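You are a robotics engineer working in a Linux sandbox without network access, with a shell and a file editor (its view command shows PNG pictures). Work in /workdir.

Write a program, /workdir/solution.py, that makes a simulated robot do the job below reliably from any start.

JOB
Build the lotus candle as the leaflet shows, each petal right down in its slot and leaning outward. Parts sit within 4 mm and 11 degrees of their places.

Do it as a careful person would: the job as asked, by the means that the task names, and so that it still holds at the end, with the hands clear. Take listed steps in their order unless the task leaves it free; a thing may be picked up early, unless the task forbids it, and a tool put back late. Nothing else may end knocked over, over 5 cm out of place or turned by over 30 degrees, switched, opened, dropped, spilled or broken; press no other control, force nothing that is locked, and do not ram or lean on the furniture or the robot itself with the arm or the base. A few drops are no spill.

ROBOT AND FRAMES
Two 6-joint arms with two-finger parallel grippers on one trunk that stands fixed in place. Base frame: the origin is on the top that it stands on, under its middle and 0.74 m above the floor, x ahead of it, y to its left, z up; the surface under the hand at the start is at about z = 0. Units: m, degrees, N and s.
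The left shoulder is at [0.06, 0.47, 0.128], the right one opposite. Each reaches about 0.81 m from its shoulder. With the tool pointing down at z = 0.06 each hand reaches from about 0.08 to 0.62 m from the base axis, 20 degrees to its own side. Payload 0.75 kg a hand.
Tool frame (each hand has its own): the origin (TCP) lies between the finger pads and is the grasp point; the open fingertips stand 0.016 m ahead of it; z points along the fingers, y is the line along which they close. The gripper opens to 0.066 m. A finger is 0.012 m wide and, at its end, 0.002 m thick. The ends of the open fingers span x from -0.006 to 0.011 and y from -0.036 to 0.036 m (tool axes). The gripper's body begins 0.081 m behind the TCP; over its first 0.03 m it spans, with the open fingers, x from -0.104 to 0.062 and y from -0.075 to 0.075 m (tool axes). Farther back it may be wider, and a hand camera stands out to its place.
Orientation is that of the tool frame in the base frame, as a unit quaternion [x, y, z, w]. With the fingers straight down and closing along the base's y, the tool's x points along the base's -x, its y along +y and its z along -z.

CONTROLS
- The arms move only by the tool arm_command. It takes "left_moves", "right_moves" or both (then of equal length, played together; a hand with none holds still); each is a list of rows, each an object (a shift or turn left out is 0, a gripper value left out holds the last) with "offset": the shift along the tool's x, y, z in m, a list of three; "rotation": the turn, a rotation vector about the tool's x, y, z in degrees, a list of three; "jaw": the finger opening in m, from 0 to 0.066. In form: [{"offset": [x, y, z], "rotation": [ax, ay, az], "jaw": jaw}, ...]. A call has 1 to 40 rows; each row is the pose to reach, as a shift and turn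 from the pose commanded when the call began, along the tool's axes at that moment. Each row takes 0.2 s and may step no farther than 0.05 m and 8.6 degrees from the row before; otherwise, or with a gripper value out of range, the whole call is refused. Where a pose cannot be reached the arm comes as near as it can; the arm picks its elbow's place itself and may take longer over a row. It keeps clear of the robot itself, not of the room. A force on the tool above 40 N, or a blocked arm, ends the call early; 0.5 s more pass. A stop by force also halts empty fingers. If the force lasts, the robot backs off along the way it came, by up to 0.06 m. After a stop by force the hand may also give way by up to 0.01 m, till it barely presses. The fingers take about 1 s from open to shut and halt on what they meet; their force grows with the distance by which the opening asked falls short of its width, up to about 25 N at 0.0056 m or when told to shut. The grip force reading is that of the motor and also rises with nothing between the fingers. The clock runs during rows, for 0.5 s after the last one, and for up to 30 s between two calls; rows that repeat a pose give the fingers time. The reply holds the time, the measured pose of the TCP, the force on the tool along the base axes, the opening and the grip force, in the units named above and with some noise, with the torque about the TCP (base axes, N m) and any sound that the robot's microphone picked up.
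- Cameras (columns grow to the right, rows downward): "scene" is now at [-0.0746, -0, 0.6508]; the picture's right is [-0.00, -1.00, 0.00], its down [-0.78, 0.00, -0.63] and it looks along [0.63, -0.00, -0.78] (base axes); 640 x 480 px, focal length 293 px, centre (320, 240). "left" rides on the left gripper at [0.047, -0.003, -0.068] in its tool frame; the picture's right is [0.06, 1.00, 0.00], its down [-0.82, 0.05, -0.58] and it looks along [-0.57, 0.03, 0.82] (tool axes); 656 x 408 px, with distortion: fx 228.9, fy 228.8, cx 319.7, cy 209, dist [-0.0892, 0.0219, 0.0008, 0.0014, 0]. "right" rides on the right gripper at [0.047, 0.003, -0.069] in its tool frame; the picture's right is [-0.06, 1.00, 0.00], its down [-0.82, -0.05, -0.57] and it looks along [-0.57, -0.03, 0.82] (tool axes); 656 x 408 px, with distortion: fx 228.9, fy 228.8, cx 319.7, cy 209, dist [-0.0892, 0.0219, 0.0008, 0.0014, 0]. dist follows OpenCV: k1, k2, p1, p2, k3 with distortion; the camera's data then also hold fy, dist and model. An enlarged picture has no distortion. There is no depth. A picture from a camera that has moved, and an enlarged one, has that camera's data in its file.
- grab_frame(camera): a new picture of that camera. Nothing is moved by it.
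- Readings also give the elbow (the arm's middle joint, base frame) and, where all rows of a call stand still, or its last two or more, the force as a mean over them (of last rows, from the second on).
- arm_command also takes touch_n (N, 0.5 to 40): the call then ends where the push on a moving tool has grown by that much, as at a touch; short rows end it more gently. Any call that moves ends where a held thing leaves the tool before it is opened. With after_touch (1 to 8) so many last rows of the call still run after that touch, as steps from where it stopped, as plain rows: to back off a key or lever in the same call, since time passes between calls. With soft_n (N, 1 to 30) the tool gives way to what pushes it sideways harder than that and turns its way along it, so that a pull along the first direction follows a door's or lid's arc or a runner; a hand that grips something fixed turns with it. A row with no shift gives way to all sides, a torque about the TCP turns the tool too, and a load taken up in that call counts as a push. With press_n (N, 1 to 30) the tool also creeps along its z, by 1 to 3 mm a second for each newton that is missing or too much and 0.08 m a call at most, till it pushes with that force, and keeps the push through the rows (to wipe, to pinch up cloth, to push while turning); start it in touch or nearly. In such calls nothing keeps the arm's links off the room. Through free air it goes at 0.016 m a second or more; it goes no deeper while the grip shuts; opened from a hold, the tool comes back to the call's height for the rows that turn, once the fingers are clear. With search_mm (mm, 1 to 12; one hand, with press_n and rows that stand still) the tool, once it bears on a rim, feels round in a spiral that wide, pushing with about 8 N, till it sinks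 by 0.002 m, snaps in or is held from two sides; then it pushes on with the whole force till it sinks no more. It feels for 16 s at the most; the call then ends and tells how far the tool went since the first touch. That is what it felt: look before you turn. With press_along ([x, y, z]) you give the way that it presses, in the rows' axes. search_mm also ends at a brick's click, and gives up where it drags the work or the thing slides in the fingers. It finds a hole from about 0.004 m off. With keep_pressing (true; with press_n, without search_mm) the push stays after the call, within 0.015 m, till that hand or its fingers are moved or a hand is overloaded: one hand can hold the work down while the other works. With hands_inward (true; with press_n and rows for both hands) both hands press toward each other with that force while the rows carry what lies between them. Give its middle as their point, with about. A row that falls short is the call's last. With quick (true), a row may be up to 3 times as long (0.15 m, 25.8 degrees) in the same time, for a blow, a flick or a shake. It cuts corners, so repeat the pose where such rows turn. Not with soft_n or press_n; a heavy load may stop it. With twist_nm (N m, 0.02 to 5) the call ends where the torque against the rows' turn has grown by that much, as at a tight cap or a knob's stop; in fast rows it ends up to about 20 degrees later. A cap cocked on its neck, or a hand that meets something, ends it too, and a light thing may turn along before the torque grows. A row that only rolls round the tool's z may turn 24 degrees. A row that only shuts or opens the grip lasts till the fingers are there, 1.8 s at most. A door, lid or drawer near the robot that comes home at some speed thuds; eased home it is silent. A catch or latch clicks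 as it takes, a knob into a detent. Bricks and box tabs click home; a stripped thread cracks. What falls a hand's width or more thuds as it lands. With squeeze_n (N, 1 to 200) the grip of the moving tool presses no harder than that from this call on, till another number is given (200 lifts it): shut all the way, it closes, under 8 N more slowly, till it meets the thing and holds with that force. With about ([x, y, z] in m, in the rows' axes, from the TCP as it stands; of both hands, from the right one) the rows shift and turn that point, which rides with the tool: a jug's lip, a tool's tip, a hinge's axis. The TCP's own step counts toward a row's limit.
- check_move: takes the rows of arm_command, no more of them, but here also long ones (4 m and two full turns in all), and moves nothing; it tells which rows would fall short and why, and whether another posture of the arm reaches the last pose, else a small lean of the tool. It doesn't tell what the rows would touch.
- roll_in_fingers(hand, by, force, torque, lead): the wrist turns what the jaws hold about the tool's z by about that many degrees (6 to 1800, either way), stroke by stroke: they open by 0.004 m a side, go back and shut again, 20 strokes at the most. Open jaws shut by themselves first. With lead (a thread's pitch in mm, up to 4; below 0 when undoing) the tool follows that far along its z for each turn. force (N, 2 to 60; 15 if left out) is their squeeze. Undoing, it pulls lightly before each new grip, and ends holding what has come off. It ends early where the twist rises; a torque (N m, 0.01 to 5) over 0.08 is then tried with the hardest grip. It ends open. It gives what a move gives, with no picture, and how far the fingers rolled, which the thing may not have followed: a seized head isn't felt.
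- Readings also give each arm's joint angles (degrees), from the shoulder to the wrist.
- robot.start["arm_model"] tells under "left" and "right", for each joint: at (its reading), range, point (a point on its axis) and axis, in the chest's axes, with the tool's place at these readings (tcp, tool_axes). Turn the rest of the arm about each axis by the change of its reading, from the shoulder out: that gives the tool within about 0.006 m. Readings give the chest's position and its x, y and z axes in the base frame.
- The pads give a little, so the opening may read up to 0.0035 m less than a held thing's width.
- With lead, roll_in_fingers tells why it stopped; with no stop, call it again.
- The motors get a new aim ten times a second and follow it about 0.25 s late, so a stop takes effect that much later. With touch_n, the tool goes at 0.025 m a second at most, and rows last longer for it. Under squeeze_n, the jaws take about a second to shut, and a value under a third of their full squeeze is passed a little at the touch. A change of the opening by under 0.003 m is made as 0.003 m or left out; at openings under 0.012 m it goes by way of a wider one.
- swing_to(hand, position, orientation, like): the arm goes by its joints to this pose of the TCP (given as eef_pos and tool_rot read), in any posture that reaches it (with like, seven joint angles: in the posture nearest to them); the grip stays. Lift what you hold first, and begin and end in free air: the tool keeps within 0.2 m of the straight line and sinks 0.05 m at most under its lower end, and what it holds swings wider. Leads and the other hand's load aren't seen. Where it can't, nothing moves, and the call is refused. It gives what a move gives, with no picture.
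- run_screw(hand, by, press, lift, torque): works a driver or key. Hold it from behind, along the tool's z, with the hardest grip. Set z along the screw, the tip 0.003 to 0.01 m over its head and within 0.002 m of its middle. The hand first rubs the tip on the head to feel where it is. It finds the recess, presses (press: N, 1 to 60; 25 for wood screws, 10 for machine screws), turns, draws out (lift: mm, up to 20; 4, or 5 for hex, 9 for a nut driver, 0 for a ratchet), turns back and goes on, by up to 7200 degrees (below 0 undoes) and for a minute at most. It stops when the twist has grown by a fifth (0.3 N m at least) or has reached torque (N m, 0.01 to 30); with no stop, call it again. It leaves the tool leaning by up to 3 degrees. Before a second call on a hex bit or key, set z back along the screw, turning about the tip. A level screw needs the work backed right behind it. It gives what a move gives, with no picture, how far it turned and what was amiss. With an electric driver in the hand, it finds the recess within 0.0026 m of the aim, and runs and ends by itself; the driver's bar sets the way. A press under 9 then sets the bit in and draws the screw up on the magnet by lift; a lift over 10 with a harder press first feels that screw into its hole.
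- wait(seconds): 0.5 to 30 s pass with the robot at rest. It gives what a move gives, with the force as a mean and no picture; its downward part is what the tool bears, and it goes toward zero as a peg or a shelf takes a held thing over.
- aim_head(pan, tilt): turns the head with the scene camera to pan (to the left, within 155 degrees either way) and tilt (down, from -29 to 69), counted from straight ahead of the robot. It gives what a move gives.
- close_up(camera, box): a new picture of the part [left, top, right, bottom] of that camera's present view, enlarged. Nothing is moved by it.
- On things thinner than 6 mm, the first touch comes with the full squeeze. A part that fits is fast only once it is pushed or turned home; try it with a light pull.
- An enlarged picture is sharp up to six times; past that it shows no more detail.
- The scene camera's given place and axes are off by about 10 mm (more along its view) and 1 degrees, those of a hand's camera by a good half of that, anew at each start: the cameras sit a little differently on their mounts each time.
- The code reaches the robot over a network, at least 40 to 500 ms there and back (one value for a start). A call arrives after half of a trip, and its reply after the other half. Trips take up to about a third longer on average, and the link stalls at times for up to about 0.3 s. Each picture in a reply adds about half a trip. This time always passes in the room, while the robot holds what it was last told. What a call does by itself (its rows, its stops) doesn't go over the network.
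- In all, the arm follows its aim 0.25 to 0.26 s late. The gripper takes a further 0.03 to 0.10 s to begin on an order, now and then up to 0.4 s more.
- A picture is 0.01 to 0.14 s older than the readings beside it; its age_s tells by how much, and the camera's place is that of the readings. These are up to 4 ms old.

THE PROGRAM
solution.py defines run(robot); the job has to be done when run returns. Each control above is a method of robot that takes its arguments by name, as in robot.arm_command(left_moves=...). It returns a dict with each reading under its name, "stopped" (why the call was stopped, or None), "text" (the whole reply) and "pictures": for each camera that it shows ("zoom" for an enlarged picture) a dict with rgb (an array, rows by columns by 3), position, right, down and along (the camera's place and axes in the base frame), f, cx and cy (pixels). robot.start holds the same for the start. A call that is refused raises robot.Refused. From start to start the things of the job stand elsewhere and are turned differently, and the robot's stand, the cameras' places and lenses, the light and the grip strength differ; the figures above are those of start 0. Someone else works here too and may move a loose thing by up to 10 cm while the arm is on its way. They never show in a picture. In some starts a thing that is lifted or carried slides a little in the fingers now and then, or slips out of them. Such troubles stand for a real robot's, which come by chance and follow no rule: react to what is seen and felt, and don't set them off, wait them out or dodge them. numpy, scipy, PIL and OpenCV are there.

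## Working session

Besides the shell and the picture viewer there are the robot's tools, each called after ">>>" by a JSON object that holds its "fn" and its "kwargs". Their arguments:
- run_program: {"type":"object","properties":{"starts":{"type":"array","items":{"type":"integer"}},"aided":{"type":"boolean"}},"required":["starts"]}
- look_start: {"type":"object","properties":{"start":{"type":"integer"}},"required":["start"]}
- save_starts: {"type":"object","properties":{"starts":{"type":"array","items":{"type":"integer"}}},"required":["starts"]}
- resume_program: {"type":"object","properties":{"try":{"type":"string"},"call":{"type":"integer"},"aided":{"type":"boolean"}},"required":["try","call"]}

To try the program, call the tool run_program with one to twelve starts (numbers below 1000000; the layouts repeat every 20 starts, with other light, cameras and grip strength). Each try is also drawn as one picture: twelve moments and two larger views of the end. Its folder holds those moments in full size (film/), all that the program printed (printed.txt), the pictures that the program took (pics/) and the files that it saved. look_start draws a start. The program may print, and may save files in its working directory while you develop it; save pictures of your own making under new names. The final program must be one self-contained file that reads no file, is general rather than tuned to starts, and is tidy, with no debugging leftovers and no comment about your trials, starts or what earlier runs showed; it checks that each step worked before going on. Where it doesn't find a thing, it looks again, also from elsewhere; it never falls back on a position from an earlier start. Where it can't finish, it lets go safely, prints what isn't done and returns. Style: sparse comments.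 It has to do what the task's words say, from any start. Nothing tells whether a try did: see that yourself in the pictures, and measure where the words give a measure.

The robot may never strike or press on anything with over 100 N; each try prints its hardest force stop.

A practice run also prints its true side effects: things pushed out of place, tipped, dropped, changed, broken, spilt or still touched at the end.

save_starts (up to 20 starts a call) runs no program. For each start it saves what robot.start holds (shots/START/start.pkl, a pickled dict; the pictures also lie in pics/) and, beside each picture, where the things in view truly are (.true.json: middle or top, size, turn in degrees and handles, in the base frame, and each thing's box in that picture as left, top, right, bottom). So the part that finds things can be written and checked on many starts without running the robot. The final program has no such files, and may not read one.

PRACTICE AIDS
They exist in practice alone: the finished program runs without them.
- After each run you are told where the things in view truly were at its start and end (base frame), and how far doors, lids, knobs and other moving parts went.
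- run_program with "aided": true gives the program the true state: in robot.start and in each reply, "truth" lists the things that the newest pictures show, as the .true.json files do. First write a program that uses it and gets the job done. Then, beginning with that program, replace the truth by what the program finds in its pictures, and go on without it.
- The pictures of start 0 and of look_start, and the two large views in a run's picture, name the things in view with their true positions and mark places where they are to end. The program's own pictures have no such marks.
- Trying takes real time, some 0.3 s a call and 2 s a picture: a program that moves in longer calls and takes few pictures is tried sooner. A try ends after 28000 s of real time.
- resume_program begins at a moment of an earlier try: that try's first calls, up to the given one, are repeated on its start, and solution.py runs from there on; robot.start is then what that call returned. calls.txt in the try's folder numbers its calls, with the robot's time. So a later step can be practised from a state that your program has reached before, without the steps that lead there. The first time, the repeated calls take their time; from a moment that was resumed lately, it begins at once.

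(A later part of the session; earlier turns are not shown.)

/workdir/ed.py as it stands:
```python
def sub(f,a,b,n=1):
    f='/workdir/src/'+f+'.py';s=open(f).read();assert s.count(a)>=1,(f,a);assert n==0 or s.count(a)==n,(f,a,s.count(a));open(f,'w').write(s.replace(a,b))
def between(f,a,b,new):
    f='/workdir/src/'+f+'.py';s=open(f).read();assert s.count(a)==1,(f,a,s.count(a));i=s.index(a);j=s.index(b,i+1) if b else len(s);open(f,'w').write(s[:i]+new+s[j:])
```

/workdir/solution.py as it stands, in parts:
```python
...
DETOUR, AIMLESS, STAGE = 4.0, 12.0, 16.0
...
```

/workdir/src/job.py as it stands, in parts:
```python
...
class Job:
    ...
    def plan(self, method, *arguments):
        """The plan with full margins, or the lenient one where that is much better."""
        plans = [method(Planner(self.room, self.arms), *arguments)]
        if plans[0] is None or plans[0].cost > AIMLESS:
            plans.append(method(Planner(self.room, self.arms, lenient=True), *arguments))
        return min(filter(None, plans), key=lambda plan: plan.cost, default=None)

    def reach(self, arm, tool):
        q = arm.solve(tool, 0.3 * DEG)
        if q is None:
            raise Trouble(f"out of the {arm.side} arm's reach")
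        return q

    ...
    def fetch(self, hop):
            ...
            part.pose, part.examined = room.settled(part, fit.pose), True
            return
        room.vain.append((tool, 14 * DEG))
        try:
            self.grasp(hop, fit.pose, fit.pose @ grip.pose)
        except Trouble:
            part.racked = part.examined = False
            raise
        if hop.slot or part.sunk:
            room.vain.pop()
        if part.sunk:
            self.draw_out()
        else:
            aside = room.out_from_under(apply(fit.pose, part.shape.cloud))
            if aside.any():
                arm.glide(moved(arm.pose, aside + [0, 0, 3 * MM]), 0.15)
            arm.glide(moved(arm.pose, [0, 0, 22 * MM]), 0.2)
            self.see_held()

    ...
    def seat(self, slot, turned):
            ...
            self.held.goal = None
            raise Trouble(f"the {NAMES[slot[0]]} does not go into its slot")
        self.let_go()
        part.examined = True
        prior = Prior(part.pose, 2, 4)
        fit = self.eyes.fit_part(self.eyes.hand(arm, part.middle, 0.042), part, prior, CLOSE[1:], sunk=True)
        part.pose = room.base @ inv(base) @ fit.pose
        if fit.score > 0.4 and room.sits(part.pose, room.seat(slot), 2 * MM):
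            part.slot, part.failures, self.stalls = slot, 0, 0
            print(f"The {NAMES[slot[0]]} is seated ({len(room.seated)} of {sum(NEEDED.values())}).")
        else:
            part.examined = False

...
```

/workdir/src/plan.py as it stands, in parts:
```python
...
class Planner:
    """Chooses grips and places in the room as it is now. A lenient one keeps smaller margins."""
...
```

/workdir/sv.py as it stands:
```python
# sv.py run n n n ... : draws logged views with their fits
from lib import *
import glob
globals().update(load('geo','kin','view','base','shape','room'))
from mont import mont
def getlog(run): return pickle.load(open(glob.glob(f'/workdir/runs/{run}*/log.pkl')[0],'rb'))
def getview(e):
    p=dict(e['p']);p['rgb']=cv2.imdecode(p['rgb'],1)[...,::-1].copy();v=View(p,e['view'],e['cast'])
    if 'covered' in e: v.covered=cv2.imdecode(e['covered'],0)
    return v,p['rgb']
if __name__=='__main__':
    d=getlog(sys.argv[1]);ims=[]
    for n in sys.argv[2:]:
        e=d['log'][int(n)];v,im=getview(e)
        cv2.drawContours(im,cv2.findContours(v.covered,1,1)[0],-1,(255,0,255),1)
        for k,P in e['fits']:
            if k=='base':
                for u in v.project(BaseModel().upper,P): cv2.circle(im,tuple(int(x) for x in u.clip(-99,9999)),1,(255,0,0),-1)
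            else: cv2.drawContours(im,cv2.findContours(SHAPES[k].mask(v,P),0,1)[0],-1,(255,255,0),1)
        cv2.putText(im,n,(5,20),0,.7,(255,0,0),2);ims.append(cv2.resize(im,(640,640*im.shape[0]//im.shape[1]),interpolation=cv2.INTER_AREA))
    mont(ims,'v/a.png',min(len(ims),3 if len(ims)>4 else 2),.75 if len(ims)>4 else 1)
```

```bash
cd /workdir && python - <<'E'
from ed import *
sub('job','''        if hop.slot or part.sunk:
            room.vain.pop()
''','''        if part.slot:
            room.vain.pop()
''')
sub('job','''            part.slot, part.failures, self.stalls = slot, 0, 0
''','''            part.slot, part.failures, self.stalls, room.vain = slot, 0, 0, []
''')
between('job','''        plans = [method(Planner''','''    def reach(''','''        strict = method(Planner(self.room, self.arms), *arguments)
        if strict and strict.cost < AIMLESS:
            return strict
        lenient = method(Planner(self.room, self.arms, lenient=True), *arguments)
        return lenient if lenient and (strict is None or lenient.cost + 3 < strict.cost) else strict

''')
E
grep -E "plan|push|make_room|search|>>|survey|lay|set_down|identify|CALL" runs/028_start65/dev.txt | grep -v "is seated" | cut -c1-150 | awk '/Trouble/{f=1} f' | head -24; grep -B8 -A22 make_room runs/028_start62/dev.txt | grep -E "plan|push|survey|lay|ident" | cut -c1-170
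```

```text
 995.7 #439 >> Trouble: stopped in row 14 (right hand): the held thing left the tool; the commanded pose is now the measured one
1004.9 #449 survey 4s v164 2 whL(364,17) waL(116,-77) seated 17
1021.3 #453 identify 5s [165, 166] ('[390.2 -8.2 44.8|51.3 11.6 -75.7]', False)
1021.3 #453 plan 3s None
1021.3 #453 plan 17s w8 right L [390.2 -8.2 44.8|51.3 11.6 -75.7]->('table', ('white', 0)) p-150 k4.0 c27.2 open6
1070.2 #463 lay [100.5 -188.6 10.3|-137.0 49.3 -80.1]
1126.7 #473 identify 1s [170, 171] ('[97.6 -192.7 2.5|-64.4 80.9 -4.9]', False)
1126.7 #473 plan 8s w31 right L [97.6 -192.7 2.5|-64.4 80.9 -4.9]->('table', ('white', 0)) p-50 k0.0 c13.0 open13
1126.7 #473 plan 12s w31 right L [97.6 -192.7 2.5|-64.4 80.9 -4.9]->('table', ('white', 0)) p-80 k0.0 c7.8 open13
1160.2 #479 lay [270.5 -439.2 2.2|88.1 59.0 -0.0]
1189.2 #485 plan 7s w31 right L [270.5 -439.2 1.7|88.1 59.0 -0.0]->('table', ('white', 0)) p-59 k0.0 c12.7 open13
1189.2 #485 plan 12s w31 right L [270.5 -439.2 1.7|88.1 59.0 -0.0]->('white', 0) p-25 k4.0 c7.6 open13
1263.4 #518 survey 1s v185 2 waL(116,-77) seated 18
1281.7 #522 identify 1s [186, 187] ('[116.5 -77.7 0.2|-106.0 -0.2 -0.7]', False)
1281.7 #522 plan 1s w31 right L [116.5 -77.7 0.2|-61.0 0.4 -0.6]->('wax', 0) p-10 k0.0 c0.0 open13
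1347.4 #561 survey 1s v199 2  seated 19
1347.4 #561 >> The lotus candle is built.
 426.1 #213 plan 2s None
 426.1 #213 plan 2s None
 426.1 #213 push 
 456.9 #231 survey 6s v83 2 blL(453,294) piR(279,-270) piR(281,-340) piR(352,-337) piR(349,-267) piR(354,-407) piL(155,-349) whR(412,-256) whR(417,-361) whR(414,-308) whR
 473.8 #235 identify 0s [84, 85] ('[454.4 255.6 1.5|92.9 52.8 -0.4]', False)
 473.8 #235 plan 0s w41 left L [454.4 255.6 1.5|92.9 52.8 -0.4]->('blue', 7) p-40 k0.0 c2.8 open13
```

```bash
cd /workdir && python sv.py 028_start65 186 187 188 189 199 185; grep -n "HUES" -A12 src/view.py | head -70
```

```text
6:HUES = {
7-    "blue": ((-0.43, 0.165), (0.13, 0.07)),
8-    "pink": ((0.49, 0.06), (0.13, 0.07)),
9-    "white": ((0.045, -0.135), (0.04, 0.05)),
10-    "green": ((-0.125, -0.22), (0.055, 0.075)),
11-    "wood": ((0.27, -0.27), (0.08, 0.08)),
12-    "wax": ((0.25, -0.72), (0.12, 0.2)),
13-    "grey": ((-0.015, 0.03), (0.04, 0.045)),
14-}
15-CLIPPED = 246
16-
17-
18-def disc(radius):
--
41:    for name, ((a0, b0), (sa, sb)) in HUES.items():
42-        da, db, bright = a - a0, b - b0, 1.0
43-        if name == "white":
44-            red, green = (colours[..., i] > np.maximum(colours[..., 2] + 8, CLIPPED) for i in (0, 1))
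45-            da, db = da * ~(red & (green | (da < 0))), db * ~(green & (db > 0))
46-            bright = np.clip(light / usual * 5 - 2.2, 0, 1)
47-        like = bright * np.exp(-0.5 * (da ** 2 / (sa * sa + grain) + db ** 2 / (sb * sb + grain)))
48-        total = total + like
49-        if name == kind:
50-            own = like
51-    return own / total
52-
53-
```

View /workdir/v/a.png

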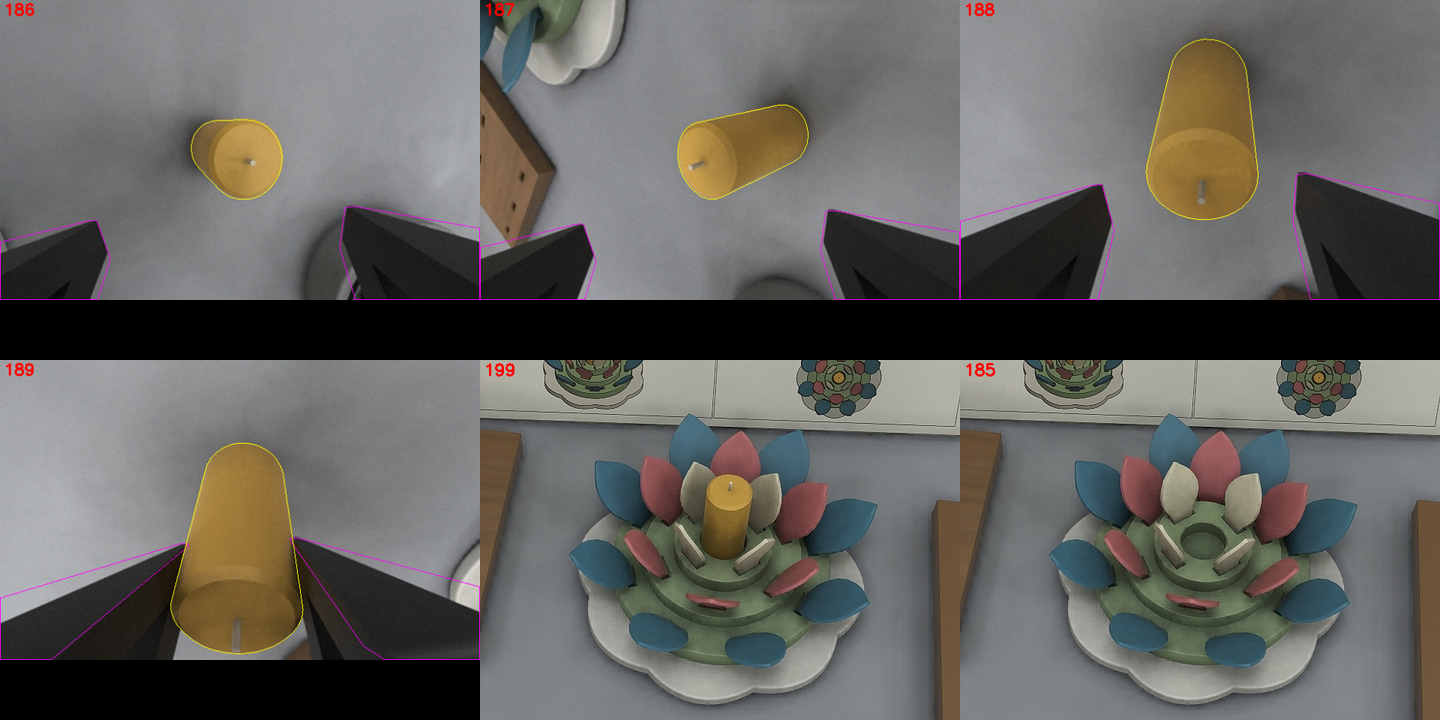

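```bash
cd /workdir && sed -n 54,150p src/view.py
```

```text
class View:
    """An undistorted picture with the camera's pose in the room."""

    def __init__(self, picture, pose, cast, joints=None):
        self.rgb = cv2.GaussianBlur(picture["rgb"].astype(np.float32), (0, 0), 0.8)
        self.f = picture["f"]
        self.centre = np.array([picture["cx"], picture["cy"]]) - 0.5
        self.size = np.array(self.rgb.shape[1::-1])
        self.joints = joints
        self.pose = pose
        self.cast = cast
        self.covered = np.zeros(self.rgb.shape[:2], np.uint8)
        self.shares = {}
        self.known = None

    def share(self, kind):
        if kind == "paper" and kind not in self.shares:
            self.shares[kind] = np.log(self.rgb.mean(2) + 10)
        if kind not in self.shares:
            share = share_of(kind, self.rgb, self.cast).astype(np.float32)
            self.shares[kind] = cv2.medianBlur(share, 5) if kind == "white" else share
        return self.shares[kind]

    def pixels(self, local):
        return local[..., :2] / np.maximum(local[..., 2:], 5 * MM) * self.f + self.centre

    def project(self, points, pose=None):
        T = inv(self.pose)
        return self.pixels(apply(T if pose is None else T @ pose, points))

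    def on_level(self, pixels, z):
        rays = np.insert((np.asarray(pixels, float) - self.centre) / self.f, 2, 1.0, axis=-1) @ self.pose[:3, :3].T
        return self.pose[:3, 3] + rays * ((z - self.pose[2, 3]) / np.minimum(rays[..., 2:], -0.05))

    def scale(self, point):
        return self.f / max(self.depth(point), 0.03)

    def read(self, image, pixels, smooth=True):
        grid = np.asarray(pixels, np.float32)
        flat = np.resize(grid, (-(-grid[..., 0].size // 512), 512, 2))
        if not flat.size:
            return np.zeros(grid.shape[:-1] + image.shape[2:], image.dtype)
        got = cv2.remap(image, flat, None, cv2.INTER_LINEAR if smooth else cv2.INTER_NEAREST,
                        borderMode=cv2.BORDER_REPLICATE)
        return got.reshape(-1, *image.shape[2:])[:grid[..., 0].size].reshape(grid.shape[:-1] + image.shape[2:])

    def hull(self, points):
        """The mask of a convex body, given by points all along its edges."""
        local = apply(inv(self.pose), points)
        pixels = self.pixels(local[local[:, 2] > 10 * MM]).clip(-9000, 9000).astype(np.int32)
        mask = np.zeros_like(self.covered)
        return cv2.fillConvexPoly(mask, cv2.convexHull(pixels), 1) if len(pixels) else mask

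    def cover(self, points):
        self.covered |= self.hull(points)

    def shows(self, pixels):
        inside = np.all((pixels > 3) & (pixels < self.size - 4), axis=-1)
        return inside & (self.read(self.covered, pixels, False) == 0)

    def depth(self, points):
        return (points - self.pose[:3, 3]) @ self.pose[:3, 2]

    def learn(self, parts):
        """Notes the depth of these parts wherever they show, since they hide what lies behind."""
        self.known = np.full(self.covered.shape, 9.0, np.float32)
        for part in (part for part in parts if self.depth(part.middle) > 0.06):
            points = apply(part.pose, part.shape.skin)
            x, y = (self.project(points) + 0.5).astype(int).clip(0, self.size - 1).T
            layer = np.full_like(self.known, 9.0)
            np.minimum.at(layer, (y, x), self.depth(points))
            layer = cv2.erode(layer, disc(int(2 * MM * self.scale(part.middle)) + 1))
            self.known = np.where(self.share(part.shape.kind) > 0.3, np.minimum(self.known, layer), self.known)

    def hides(self, pixels, depths):
        return np.zeros(len(pixels), bool) if self.known is None else self.read(self.known, pixels, False) < depths

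    def across(self, pose, points, tangents, outward):
        """Pixels of edge points, and the picture's unit normals that point outward there."""
        at = self.project(points, pose)
        along = unit(self.project(points + tangents * 0.1 * MM, pose) - at)
        normals = along[:, ::-1] * [1, -1]
        side = np.sum(normals * (self.project(points + outward * 0.1 * MM, pose) - at), axis=1)
        return at, normals * np.where(side < 0, -1, 1)[:, None]

    def profile(self, image, at, normals, steps):
        return self.read(image, at[:, None] + normals[:, None] * np.asarray(steps)[..., None])


# ---------------------------------------------------------------- fitting models to edges

def search_steps(reach):
    count = int(min(max(reach / 0.5, 3), 24))
    return np.linspace(-reach, reach, 2 * count + 1)


def best_step(response, steps):
```

```bash
cd /workdir && ls && wc -l src/*.py
```

```text
build.sh
dv.sh
ed.py
ends.py
lib.py
mont.py
old
pics
rr.py
runs
scn.py
shots
solution.py
src
src_022
src_024
src_025
src_026
st.py
start0
sum.py
sv.py
sv2.py
t10.py
t11.py
t12.py
t13.py
t14.py
t15.py
t16.py
t17.py
t18.py
t19.py
t20.py
t21.py
t22.py
t23.py
t24.py
t25.py
t26.py
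t27.py
t28.py
t29.py
t30.py
t31.py
t32.py
t33.py
t34.py
t35.py
t36.py
t37.py
t38.py
t39.py
t4.py
t40.py
t41.py
t42.py
t43.py
t5.py
t6.py
t7.py
t8.py
t9.py
v
   200 src/arm.py
   116 src/base.py
    54 src/calib.py
    93 src/dev.py
   253 src/eyes.py
   214 src/find.py
   105 src/geo.py
   509 src/job.py
    68 src/kin.py
   385 src/plan.py
   188 src/room.py
    91 src/route.py
   210 src/shape.py
   235 src/view.py
    31 src/x1.py
    46 src/x2.py
  2798 total
```

```bash
cd /workdir && cat src/job.py
```

```text
# ---------------------------------------------------------------- the job

STEPS = [[("blue", i) for i in (0, 2, 4, 6)], [("blue", i) for i in (1, 3, 5, 7)],
         [("pink", i) for i in (1, 3, 5)], [("pink", i) for i in (0, 2, 4)],
         [("white", i) for i in range(4)], [("wax", 0)]]
CLOSE = [4, 3, 2, 1, 0.6, 0.4]


class Job:
    def __init__(self, robot):
        self.link = Link(robot)
        self.arms = [Arm(self.link, side) for side in ("left", "right")]
        self.room = Room([arm.kin.shoulder * [1, 1, 0] for arm in self.arms])
        self.eyes = Eyes(self.link, self.room)
        self.held = None
        self.busy = None
        self.surveyed = None
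        self.followed = False
        self.stalls = 0

    # ---- moving about

    def router(self, arm, share=1.0):
        held = self.held if self.held and self.held.arm is arm else None
        points = [HAND_POINTS, finger_points(arm.opening), finger_points(arm.opening if held else JAW_OPEN - 0.012)]
        if held:
            points.append(apply(inv(held.grip.pose), held.part.shape.cloud))
        margin = 32 * MM if self.room.clutter else 15 * MM
        return Router(arm, self.room.heights(held and held.part), np.vstack(points), share * margin)

    def travel(self, arm, goal, jaw=None, descend=True):
        """Crosses over to above the goal and, unless told not to, goes down to it."""
        if self.busy not in (None, arm):
            self.park()
        self.busy = arm
        way = next(filter(None, (self.router(arm, share).way(goal) for share in (1.0, 0.6, 0.2))), None)
        if way is None:
            raise Trouble(f"no free way for the {arm.side} arm")
        arm.follow((way[:1], 0.7), *[([q], 1.0) for q in way[1:]], *[([goal], 0.6)] * descend, jaw=jaw)

    def park(self):
        if self.busy:
            self.travel(self.busy, PARK)
            self.busy.swing(PARK)
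            self.busy = None

    def plan(self, method, *arguments):
        """The plan with full margins, or the lenient one where that is much better."""
        strict = method(Planner(self.room, self.arms), *arguments)
        if strict and strict.cost < AIMLESS:
            return strict
        lenient = method(Planner(self.room, self.arms, lenient=True), *arguments)
        return lenient if lenient and (strict is None or lenient.cost + 3 < strict.cost) else strict

    def reach(self, arm, tool):
        q = arm.solve(tool, 0.3 * DEG)
        if q is None:
            raise Trouble(f"out of the {arm.side} arm's reach")
        return q

    # ---- getting ready

    def calibrate(self):
        """Learns how the arms and cameras truly sit; tells whether the base stayed put meanwhile."""
        room, eyes = self.room, self.eyes
        scene, seen = eyes.sight_base()
        eyes.anchor(scene, seen, levelled(seen))
        room.leaflet = find_leaflet(scene, room.base)
        calibration, before = Calibration(self.arms, room.base), room.base
        for arm in self.arms:
            options = self.router(arm, 1.1).viewpoints(room.base[:3, 3] + [0, 0, 0.04], (0.165, 0.2, 0.24), 55 * DEG)
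            postures = most_different([q for q, _ in options], 14)
            for q in sorted(postures[:8], key=lambda q: q[5]) + postures[8:]:
                if calibration.count(arm) < 8 and self.router(arm, 0.6).way(q):
                    self.travel(arm, q)
                    self.sight_for(calibration, arm)
            self.park()
        scene, seen = eyes.sight_base()
        seen = max((seen @ rz(angle) for angle in (0, math.pi)), key=lambda T: T[:2, 0] @ before[:2, 0])
        stayed = norm(seen[:2, 3] - before[:2, 3]) < 2.5 * MM and abs(wrap(heading(seen) - heading(before))) < DEG
        if not stayed or min(map(calibration.count, self.arms)) < 5 or np.median(calibration.misfits()) > 4:
            return False
        eyes.anchor(scene, seen, calibration.base)
        room.leaflet = find_leaflet(scene, room.base)
        return True

    def sight_for(self, calibration, arm):
        known, model = calibration.count(arm), self.eyes.model
        view = self.eyes.hand(arm, calibration.base[:3, 3] + [0, 0, 0.03], 0.125 if known < 3 else 0.1)
        if not known:
            view.cast = rough_cast(view.rgb)
        fit = fit_base(model, view, calibration.base, *(((-8, -4, 0, 4, 8), 35) if known < 3 else ((-2, 0, 2), 12)))
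        if fit.score > 0.5:
            arm.cast = (arm.cast * known + model.colour_cast(view, fit.pose)) / (known + 1)
            calibration.add(arm, view, fit)

    # ---- looking at loose parts

    def outlooks(self, point, distances, without):
        """An arm that can look at the point, and its postures with their lines of sight and how hidden the point is."""
        fixtures = self.room.fixtures()
        others = np.vstack([point] + [apply(part.pose, part.shape.cloud) for part in self.room.parts if part is not without])

        def hidden(ray):
            along = (point - others) @ ray
            return np.sum((along > 5 * MM) & (np.linalg.norm(np.cross(point - others, ray), axis=1) < 15 * MM)) / 100

        for arm in sorted(self.arms, key=lambda arm: norm(point - arm.kin.shoulder) - 0.15 * (arm is self.busy)):
            for far in distances:
                free = [(q, ray, hidden(ray)) for q, ray in self.router(arm).viewpoints(point, [far], 48 * DEG)
                        if fixtures.clearance(point - np.outer(np.linspace(0.02, far, 40), ray)) > 0]
                if len(free) > 3:
                    return arm, free
        return None, []

    def examine(self, part):
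        """Finds from two sides how a loose part lies."""
        room, point = self.room, part.middle
        arm, options = self.outlooks(point, (0.15, 0.19, 0.24, 0.3), part)
        missed = self.eyes.missed(part)
        options = options[missed % 3::3] if missed and len(options) > 8 else options
        views, rays = [], []
        for _ in range(2 if options else 0):
            def awkward(option):
                apart = min([math.acos(min(1.0, option[1] @ ray)) for ray in rays], default=0.0)
                wanted = abs(apart - 45 * DEG) if rays else abs(math.acos(-option[1][2]) - (15 + 10 * missed) * DEG)
                return wanted + 0.12 * np.abs(option[0] - arm.q).max() + 0.7 * option[2]

            q, ray, _ = min(options, key=awkward)
            self.travel(arm, q, jaw=JAW_OPEN)
            views.append(self.eyes.hand(arm, point, 0.06))
            rays.append(ray)
        room.parts.remove(part)
        found = views and self.eyes.identify(views, part.shape, point)
        if not found:
            self.eyes.phantoms.append(part)
            raise Trouble(f"no {NAMES[part.shape.kind]} where one was seen")
        found.failures = part.failures
        self.eyes.adopt(found)

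    def search(self, shape):
        """Looks with the hands for a part that the head camera does not see: in the flower, then all over the table."""
        room, centre = self.room, self.room.base[:3, 3] + [0, 0, 0.04]
        edges = [] if room.leaflet is None else list(apply(room.leaflet, [[0.06, 0.25, 0.02], [0.06, -0.25, 0.02]]))
        grid = [np.array([x, y, 0.03]) for x in (0.12, 0.3, 0.48) for y in (-0.5, -0.3, -0.1, 0.1, 0.3, 0.5)]
        sights = [(centre + 0.08 * way, 0.09, -way) for way in circle(6)]
        sights += [(point, 0.15, np.zeros(3)) for point in edges + sorted(grid, key=lambda p: (p[1] < 0, norm(p - centre)))]
        for point, radius, slant in [(centre, 0.12, np.zeros(3))] + sights:
            arm, options = self.outlooks(point, (0.22, 0.28), None)
            if options:
                q = min(options, key=lambda option: option[1] @ ([0, 0, 1] - slant) + 0.03 * np.abs(option[0] - arm.q).max())[0]
                self.travel(arm, q, jaw=JAW_OPEN)
                for part, score in Finder(self.eyes.hand(arm, point, radius), shape, room, room.parts).parts():
                    if score > 0.45 and self.eyes.believes(part, score):
                        room.parts.append(part)
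                        return True
        return False

    # ---- picking up

    def fetch(self, hop):
        arm, part, grip, room = hop.arm, hop.part, hop.grip, self.room
        part.pose = hop.source
        tool = part.pose @ grip.pose
        postures = [self.reach(arm, T) for T in (tool @ shift(z=-STANDOFF), tool)]
        if min(leeway(arm, q, grip.opening) for q in postures) < DOUBT:
            self.travel(arm, postures[0], jaw=grip.opening, descend=False)
            if arm.would_fall_short(postures):
                room.vain.append((tool, 8 * DEG))
                return
        part.failures += 1
        self.travel(arm, postures[0], jaw=grip.opening)
        fit = self.last_look(arm, part)
        if fit.score < (0.3 if grip.pinches else max(0.75 - 0.05 * part.failures, 0.5)):
            part.racked = part.examined = False
            print(f"The {NAMES[part.shape.kind]} is not as expected; looking again.")
            return
        slip = apply(fit.pose, part.shape.middle) - part.middle
        if norm(slip[:2]) > (6 if part.sunk else 3.5) * MM or gap(part.pose, fit.pose)[1] > 8 * DEG:
            part.pose, part.examined = room.settled(part, fit.pose), True
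            return
        room.vain.append((tool, 14 * DEG))
        try:
            self.grasp(hop, fit.pose, fit.pose @ grip.pose)
        except Trouble:
            part.racked = part.examined = False
            raise
        if part.slot:
            room.vain.pop()
        if part.sunk:
            self.draw_out()
        else:
            aside = room.out_from_under(apply(fit.pose, part.shape.cloud))
            if aside.any():
                arm.glide(moved(arm.pose, aside + [0, 0, 3 * MM]), 0.15)
            arm.glide(moved(arm.pose, [0, 0, 22 * MM]), 0.2)
            self.see_held()

    def draw_out(self):
        """Draws the gripped petal upright out of its slot, since a canted tab would take the rack along."""
        arm, part, start = self.held.arm, self.held.part, self.held.arm.pose
        tab = self.held.source @ shift(z=6 * MM)
        upright = shift(*tab[:3, 3]) @ rz(heading(tab)) @ inv(tab) @ start
        loosened = arm.line(moved(upright, [0, 0, MM]))
        part.racked, part.slot = False, None
        arm.follow((loosened, 0.15), (arm.line(moved(upright, [0, 0, 23 * MM]), loosened[-1]), 0.2))
        if foot_hidden(part.shape, self.see_held(), part.pose):
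            arm.glide(start, 0.15)
            part.pose = self.held.source
            self.let_go()
            raise Trouble(f"the {NAMES[part.shape.kind]} sticks in its rack")

    def last_look(self, arm, part):
        prior = Prior(part.pose, [5, 5, 2], [1.5, 1.5, 6], shift(*part.middle))
        return self.eyes.fit_part(self.eyes.hand(arm, part.middle, 0.042), part, prior, [6, 5] + CLOSE, part.sunk)

    def grasp(self, hop, source, tool):
        arm, part = hop.arm, hop.part
        near = arm.line(tool @ shift(z=-22 * MM))
        arm.follow((near, 0.4), (arm.line(tool, near[-1]), 0.2))
        arm.settle(tool, (1.5 if part.sunk else 0.8) * MM)
        if hop.grip.spare() < 2.5 * MM:
            arm.glide(moved(tool, [0, 0, -1.5 * MM]), 0.1, learn=False)
        if gap(arm.pose, tool)[0] < 5 * MM:
            self.held = Hop(hop.cost, arm, part, source, hop.grip.at(inv(source) @ arm.pose), hop.goal)
            arm.set_jaw(0.0, squeeze_n=200)
            if self.held.grips and -7 * MM < arm.opening - hop.grip.width < 3 * MM:
                return
            self.held = None
            arm.set_jaw(hop.grip.opening)
        arm.glide(arm.pose @ shift(z=-STANDOFF), 0.3)
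        raise Trouble(f"the grip missed the {NAMES[part.shape.kind]}")

    def see_held(self, wide=True, sunk=False):
        """Finds how the part lies in the fingers, and returns the view."""
        arm, part, grip = self.held.arm, self.held.part, self.held.grip
        if not self.held.grips:
            raise Trouble(f"the {NAMES[part.shape.kind]} has left the fingers")
        part.pose = arm.pose @ inv(grip.pose)
        view = self.eyes.hand(arm, apply(part.pose, part.shape.middle * 0.45), 0.046, holding=grip.width > 20 * MM)
        pivot = arm.pose @ shift(*apply(inv(grip.pose), grip.contacts.mean(0)))
        best = None
        for angle in (0, 18, -18, 36, -36, 60, -60, 90, -90):
            guess = pivot @ ry(angle * DEG) @ inv(pivot) @ part.pose
            wide = wide or best is not None
            prior = Prior(guess, 3, [6, 14 if wide else 5, 6], pivot)
            fit = self.eyes.fit_part(view, part, prior, [6] * wide + CLOSE, sunk)
            best = fit if best is None or fit.score > best.score + 0.05 else best
            if best.score > 0.58 or grip.pinches:
                break
        if best.score > 0.4:
            part.pose = best.pose
            self.held.grip = grip.at(inv(best.pose) @ arm.pose)
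        return view

    def push(self, part, arm, tool, offset):
        """Pushes a part that no grip fits into the open."""
        self.room.vain.append((tool, 14 * DEG))
        postures = [self.reach(arm, T) for T in (tool @ shift(z=-STANDOFF), tool)]
        self.travel(arm, postures[0], jaw=FORK, descend=False)
        while arm.would_fall_short(postures + [self.reach(arm, moved(tool, offset))]):
            offset = 0.7 * offset
            if norm(offset) < 0.02:
                return
        self.travel(arm, postures[0])
        fit = self.last_look(arm, part)
        if fit.score > 0.55:
            tool = moved(tool, apply(fit.pose, part.shape.middle) - part.middle)
        part.examined, self.surveyed = False, None
        arm.glide(tool, 0.2)
        arm.settle(tool, MM)
        arm.glide(moved(tool, offset), 0.12, learn=False)
        arm.glide(moved(tool, offset - 6 * MM * unit(offset)), 0.2)
        arm.glide(moved(arm.pose, [0, 0, STANDOFF]), 0.3)

    def make_room(self, part):
        """Frees a part that no grip fits, by pushing it or taking a neighbour away; tells whether it could."""
        planner = Planner(self.room, self.arms, lenient=True)
        push = planner.push(part)
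        part.failures += 1
        if push and part.failures % 4:
            self.push(part, *push)
            return True
        options = []
        for other in (other for other in self.room.parts if other is not part):
            far = np.linalg.norm(apply(other.pose, other.shape.cloud) - part.middle - [0, 0, 0.02], axis=1).min()
            slots = [other.slot] if other.slot else self.room.free_slots(other.shape.kind)[:1]
            hop = planner.detour(other, slots) if far < (0.04 if other.slot else 0.09) else None
            options += [(far + 0.002 * hop.cost + 0.05 * bool(other.slot), hop)] if hop else []
        if options:
            self.fetch(min(options, key=lambda option: option[0])[1])
            part.examined = False
        return bool(options or push)

    # ---- putting down

    def deliver(self, slots):
        arm, part, grip = self.held.arm, self.held.part, self.held.grip
        planner = Planner(self.room, self.arms, lenient=True)
        slots = [slot for slot in slots if slot[0] == part.shape.kind and not self.room.strays(part)]
        wanted = [self.held.goal] if self.held.goal in slots else slots
        options = [(*planner.seating(arm, grip, slot, part), slot) for slot in slots]
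        cost, turned, slot = min(options, key=lambda option: option[0] + DETOUR * (option[2] not in wanted),
                                 default=(NEVER, None, None))
        if cost < NEVER and (slot in wanted or self.held.goal is None) and self.held.tries < 2:
            return self.seat(slot, turned)
        laying = self.plan(Planner.laying, arm, part, grip, wanted or self.room.free_slots(part.shape.kind)[:1])
        if laying:
            return self.lay(laying.pose, laying.rested)
        if cost < NEVER:
            return self.seat(slot, turned)
        self.set_down()

    def seat(self, slot, turned):
        arm, part, room = self.held.arm, self.held.part, self.room
        depth = part.shape.depth

        def tool_at(height, base, nudge=0.0):
            return room.seat(slot, base) @ shift(0, nudge, depth + height) @ turned @ self.held.grip.pose

        self.travel(arm, self.reach(arm, tool_at(HOVER, room.base)), descend=False)
        planned = self.held.grip
        self.see_held()
        if gap(planned.pose, self.held.grip.pose)[1] > 6 * DEG or gap(planned.pose, self.held.grip.pose)[0] > 5 * MM:
            return
        followed, self.followed = self.followed, False
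        if not self.eyes.base_in_place(arm) and not followed:
            return self.follow_base()
        self.held.tries += 1
        hover = self.reach(arm, tool_at(HOVER, room.base))
        arm.follow(([hover], 0.5), (arm.line(tool_at(5 * MM, room.base), hover), 0.25))
        for nudge in (0, 0, 0.9 * MM, -0.9 * MM):
            base = self.line_up(partial(tool_at, nudge=nudge))
            if self.push_home(partial(tool_at, base=base, nudge=nudge), room.seat(slot, base)):
                break
            arm.glide(moved(arm.pose, [0, 0, max(room.seat(slot, base)[2, 3] + depth + 6 * MM - part.pose[2, 3], MM)]), 0.15)
        else:
            arm.glide(moved(arm.pose, [0, 0, HOVER - 6 * MM]), 0.2)
            self.held.goal = None
            raise Trouble(f"the {NAMES[slot[0]]} does not go into its slot")
        self.let_go()
        part.examined = True
        prior = Prior(part.pose, 2, 4)
        fit = self.eyes.fit_part(self.eyes.hand(arm, part.middle, 0.042), part, prior, CLOSE[1:], sunk=True)
        part.pose = room.base @ inv(base) @ fit.pose
        if fit.score > 0.4 and room.sits(part.pose, room.seat(slot), 2 * MM):
            part.slot, part.failures, self.stalls, room.vain = slot, 0, 0, []
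            print(f"The {NAMES[slot[0]]} is seated ({len(room.seated)} of {sum(NEEDED.values())}).")
        else:
            part.examined = False

    def line_up(self, tool_at):
        """Brings the part's foot right over the slot; returns the base as the hand sees it."""
        arm, part, base = self.held.arm, self.held.part, self.room.base
        for _ in range(4):
            fit = self.eyes.fit_slots(self.see_held(wide=False))
            if fit.count > 15 and fit.score < 0.25:
                raise Trouble("the slot is not in sight")
            if fit.count > 15 and fit.score > 0.4:
                base = fit.pose
            goal = tool_at(3 * MM, base)
            miss = apply(goal @ inv(self.held.grip.pose), np.zeros(3)) - part.pose[:3, 3]
            if norm(miss[:2]) < 0.55 * MM and gap(goal, arm.pose)[1] < 2 * DEG:
                break
            arm.glide(goal, 0.2)
            arm.settle(goal, 0.5 * MM, (1, 1, 0.2))
            if norm(miss[:2]) < 2 * MM and norm((arm.pose - goal)[:2, 3]) < 0.5 * MM:
                break
        return base

    def push_home(self, tool_at, seat):
        """Lowers the part into its slot, straightening it if it binds on the way; tells whether it is home."""
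        arm, part = self.held.arm, self.held.part
        for beyond in (1.5 * MM, 2.5 * MM, 3.5 * MM):
            arm.glide(tool_at(-part.shape.depth - beyond), 0.08, learn=False)
            self.see_held(wide=False, sunk=True)
            if self.room.sits(part.pose, seat, 1.5 * MM):
                return True
            if part.pose[2, 3] - seat[2, 3] > part.shape.depth - 5 * MM:
                break
        return False

    def follow_base(self):
        print("The base is not where it was; looking for it.")
        arm = self.held.arm
        aside = shift(0.27, 0.8 * arm.kin.shoulder[1], 0.17) @ DOWN
        self.travel(arm, self.reach(arm, aside))
        self.eyes.track_base(self.eyes.scene())
        self.followed = True

    def let_go(self):
        arm, opening = self.held.arm, self.held.grip.opening
        self.held = None
        arm.set_jaw(opening)
        back = arm.pose @ shift(z=-STANDOFF)
        arm.glide(back if arm.allows(arm.kin.inverse(back, arm.q), 0.0) else arm.pose @ shift(z=-STANDOFF / 2), 0.3)

    def lay(self, pose, rested):
        arm, part, planned = self.held.arm, self.held.part, self.held.grip
        self.travel(arm, self.reach(arm, moved(pose, [0, 0, STANDOFF]) @ planned.pose))
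        self.see_held()
        if gap(planned.pose, self.held.grip.pose)[1] > 6 * DEG:
            return
        tool = pose @ planned.pose
        lowest = apply(tool @ inv(self.held.grip.pose), part.shape.corners)[..., 2].min()
        arm.glide(moved(tool, [0, 0, max(0.0, 0.3 * MM - lowest)]), 0.2)
        self.let_go()
        part.pose, part.examined = rested, gap(rested, pose)[1] < 20 * DEG

    def set_down(self):
        """Lowers whatever is held onto a free spot, as it hangs."""
        arm, part, grip = self.held.arm, self.held.part, self.held.grip
        planner = Planner(self.room, self.arms, lenient=True)
        points = np.vstack([apply(inv(grip.pose), part.shape.cloud), finger_points(grip.opening)])
        for spot, yaw in itertools.product(planner.free_spots(part), range(0, 360, 30)):
            tool = shift(*spot) @ rz(yaw * DEG) @ DOWN
            tool = moved(tool, [0, 0, MM - apply(tool, points)[:, 2].min()])
            if planner.strain(arm, tool, grip, STANDOFF, part) < NEVER:
                self.travel(arm, self.reach(arm, moved(tool, [0, 0, STANDOFF])))
                arm.glide(tool, 0.2)
                self.let_go()
                part.pose, part.examined = moved(part.shape.resting(ry(part.shape.flat[0])), spot), False
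                return
        raise Trouble("no free spot on the table")

    # ---- the whole

    def open_slots(self):
        """The free slots of the present step, and those of later steps with the same kind of part."""
        steps = [free for step in STEPS for free in [[slot for slot in step if slot not in self.room.seated]] if free]
        slots = steps[0] if steps else []
        return slots, [slot for step in steps[1:] for slot in step if slot[0] == slots[0][0]]

    def advance(self):
        """Takes the next step; tells whether anything is left to try."""
        slots, later = self.open_slots()
        kind = slots[0][0] if slots else "done"
        if self.held:
            self.deliver(slots)
            return True
        if self.surveyed != kind:
            self.park()
            self.eyes.survey()
            self.surveyed = kind
            return True
        if not slots:
            return False
        parts = self.room.strays()[:1] or [part for part in self.room.parts if part.shape.kind == kind and not part.slot]
        unsure = [part for part in parts if not (part.racked or part.examined)]
        if unsure:
            self.examine(min(unsure, key=lambda part: norm(part.middle - (self.busy or self.arms[0]).pose[:3, 3])))
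            return True
        hop = self.plan(Planner.next_hop, parts, slots, later)
        if hop:
            self.fetch(hop)
            return True
        self.stalls += 1
        if self.stalls > 14:
            return False
        return any(self.make_room(part) for part in parts) or self.search(SHAPES[kind])

    def recover(self):
        """Backs off upward after a stop and makes sure of what the hand holds."""
        arm = self.busy
        if arm:
            router = self.router(arm)
            height = min(apply(arm.pose, router.points)[:, 2].min() + 0.04, CRUISE)
            arm.follow(([router.lifted(arm.q, height)], 0.3), learn=False)
            arm.swing(arm.q)
        if self.held and not self.held.grips:
            self.room.parts.remove(self.held.part)
            self.held = None

    def build(self):
        for arm in self.arms:
            arm.swing(PARK)
        if not any(self.calibrate() for _ in range(3)):
            raise Trouble("the arms could not be calibrated")
        troubles, shaken = 0, False
        for _ in range(200):
            try:
                if shaken:
                    self.recover()
                    shaken = False
                if not self.advance():
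                    return
            except (Trouble, self.link.robot.Refused) as trouble:
                print(f"Trouble: {trouble}")
                troubles, shaken, self.surveyed = troubles + 1, True, None
                if troubles > 15:
                    raise

    def finish(self):
        if self.held:
            self.set_down()
        self.park()


def run(robot):
    job = Job(robot)
    for stage in (job.build, job.finish):
        try:
            stage()
        except (Trouble, robot.Refused) as trouble:
            print(f"Giving up: {trouble}")
    missing = [f"{NAMES[kind]} {index + 1}" for step in STEPS for kind, index in step if (kind, index) not in job.room.seated]
    print("Not seated: " + ", ".join(missing) if missing else "The lotus candle is built.")
```

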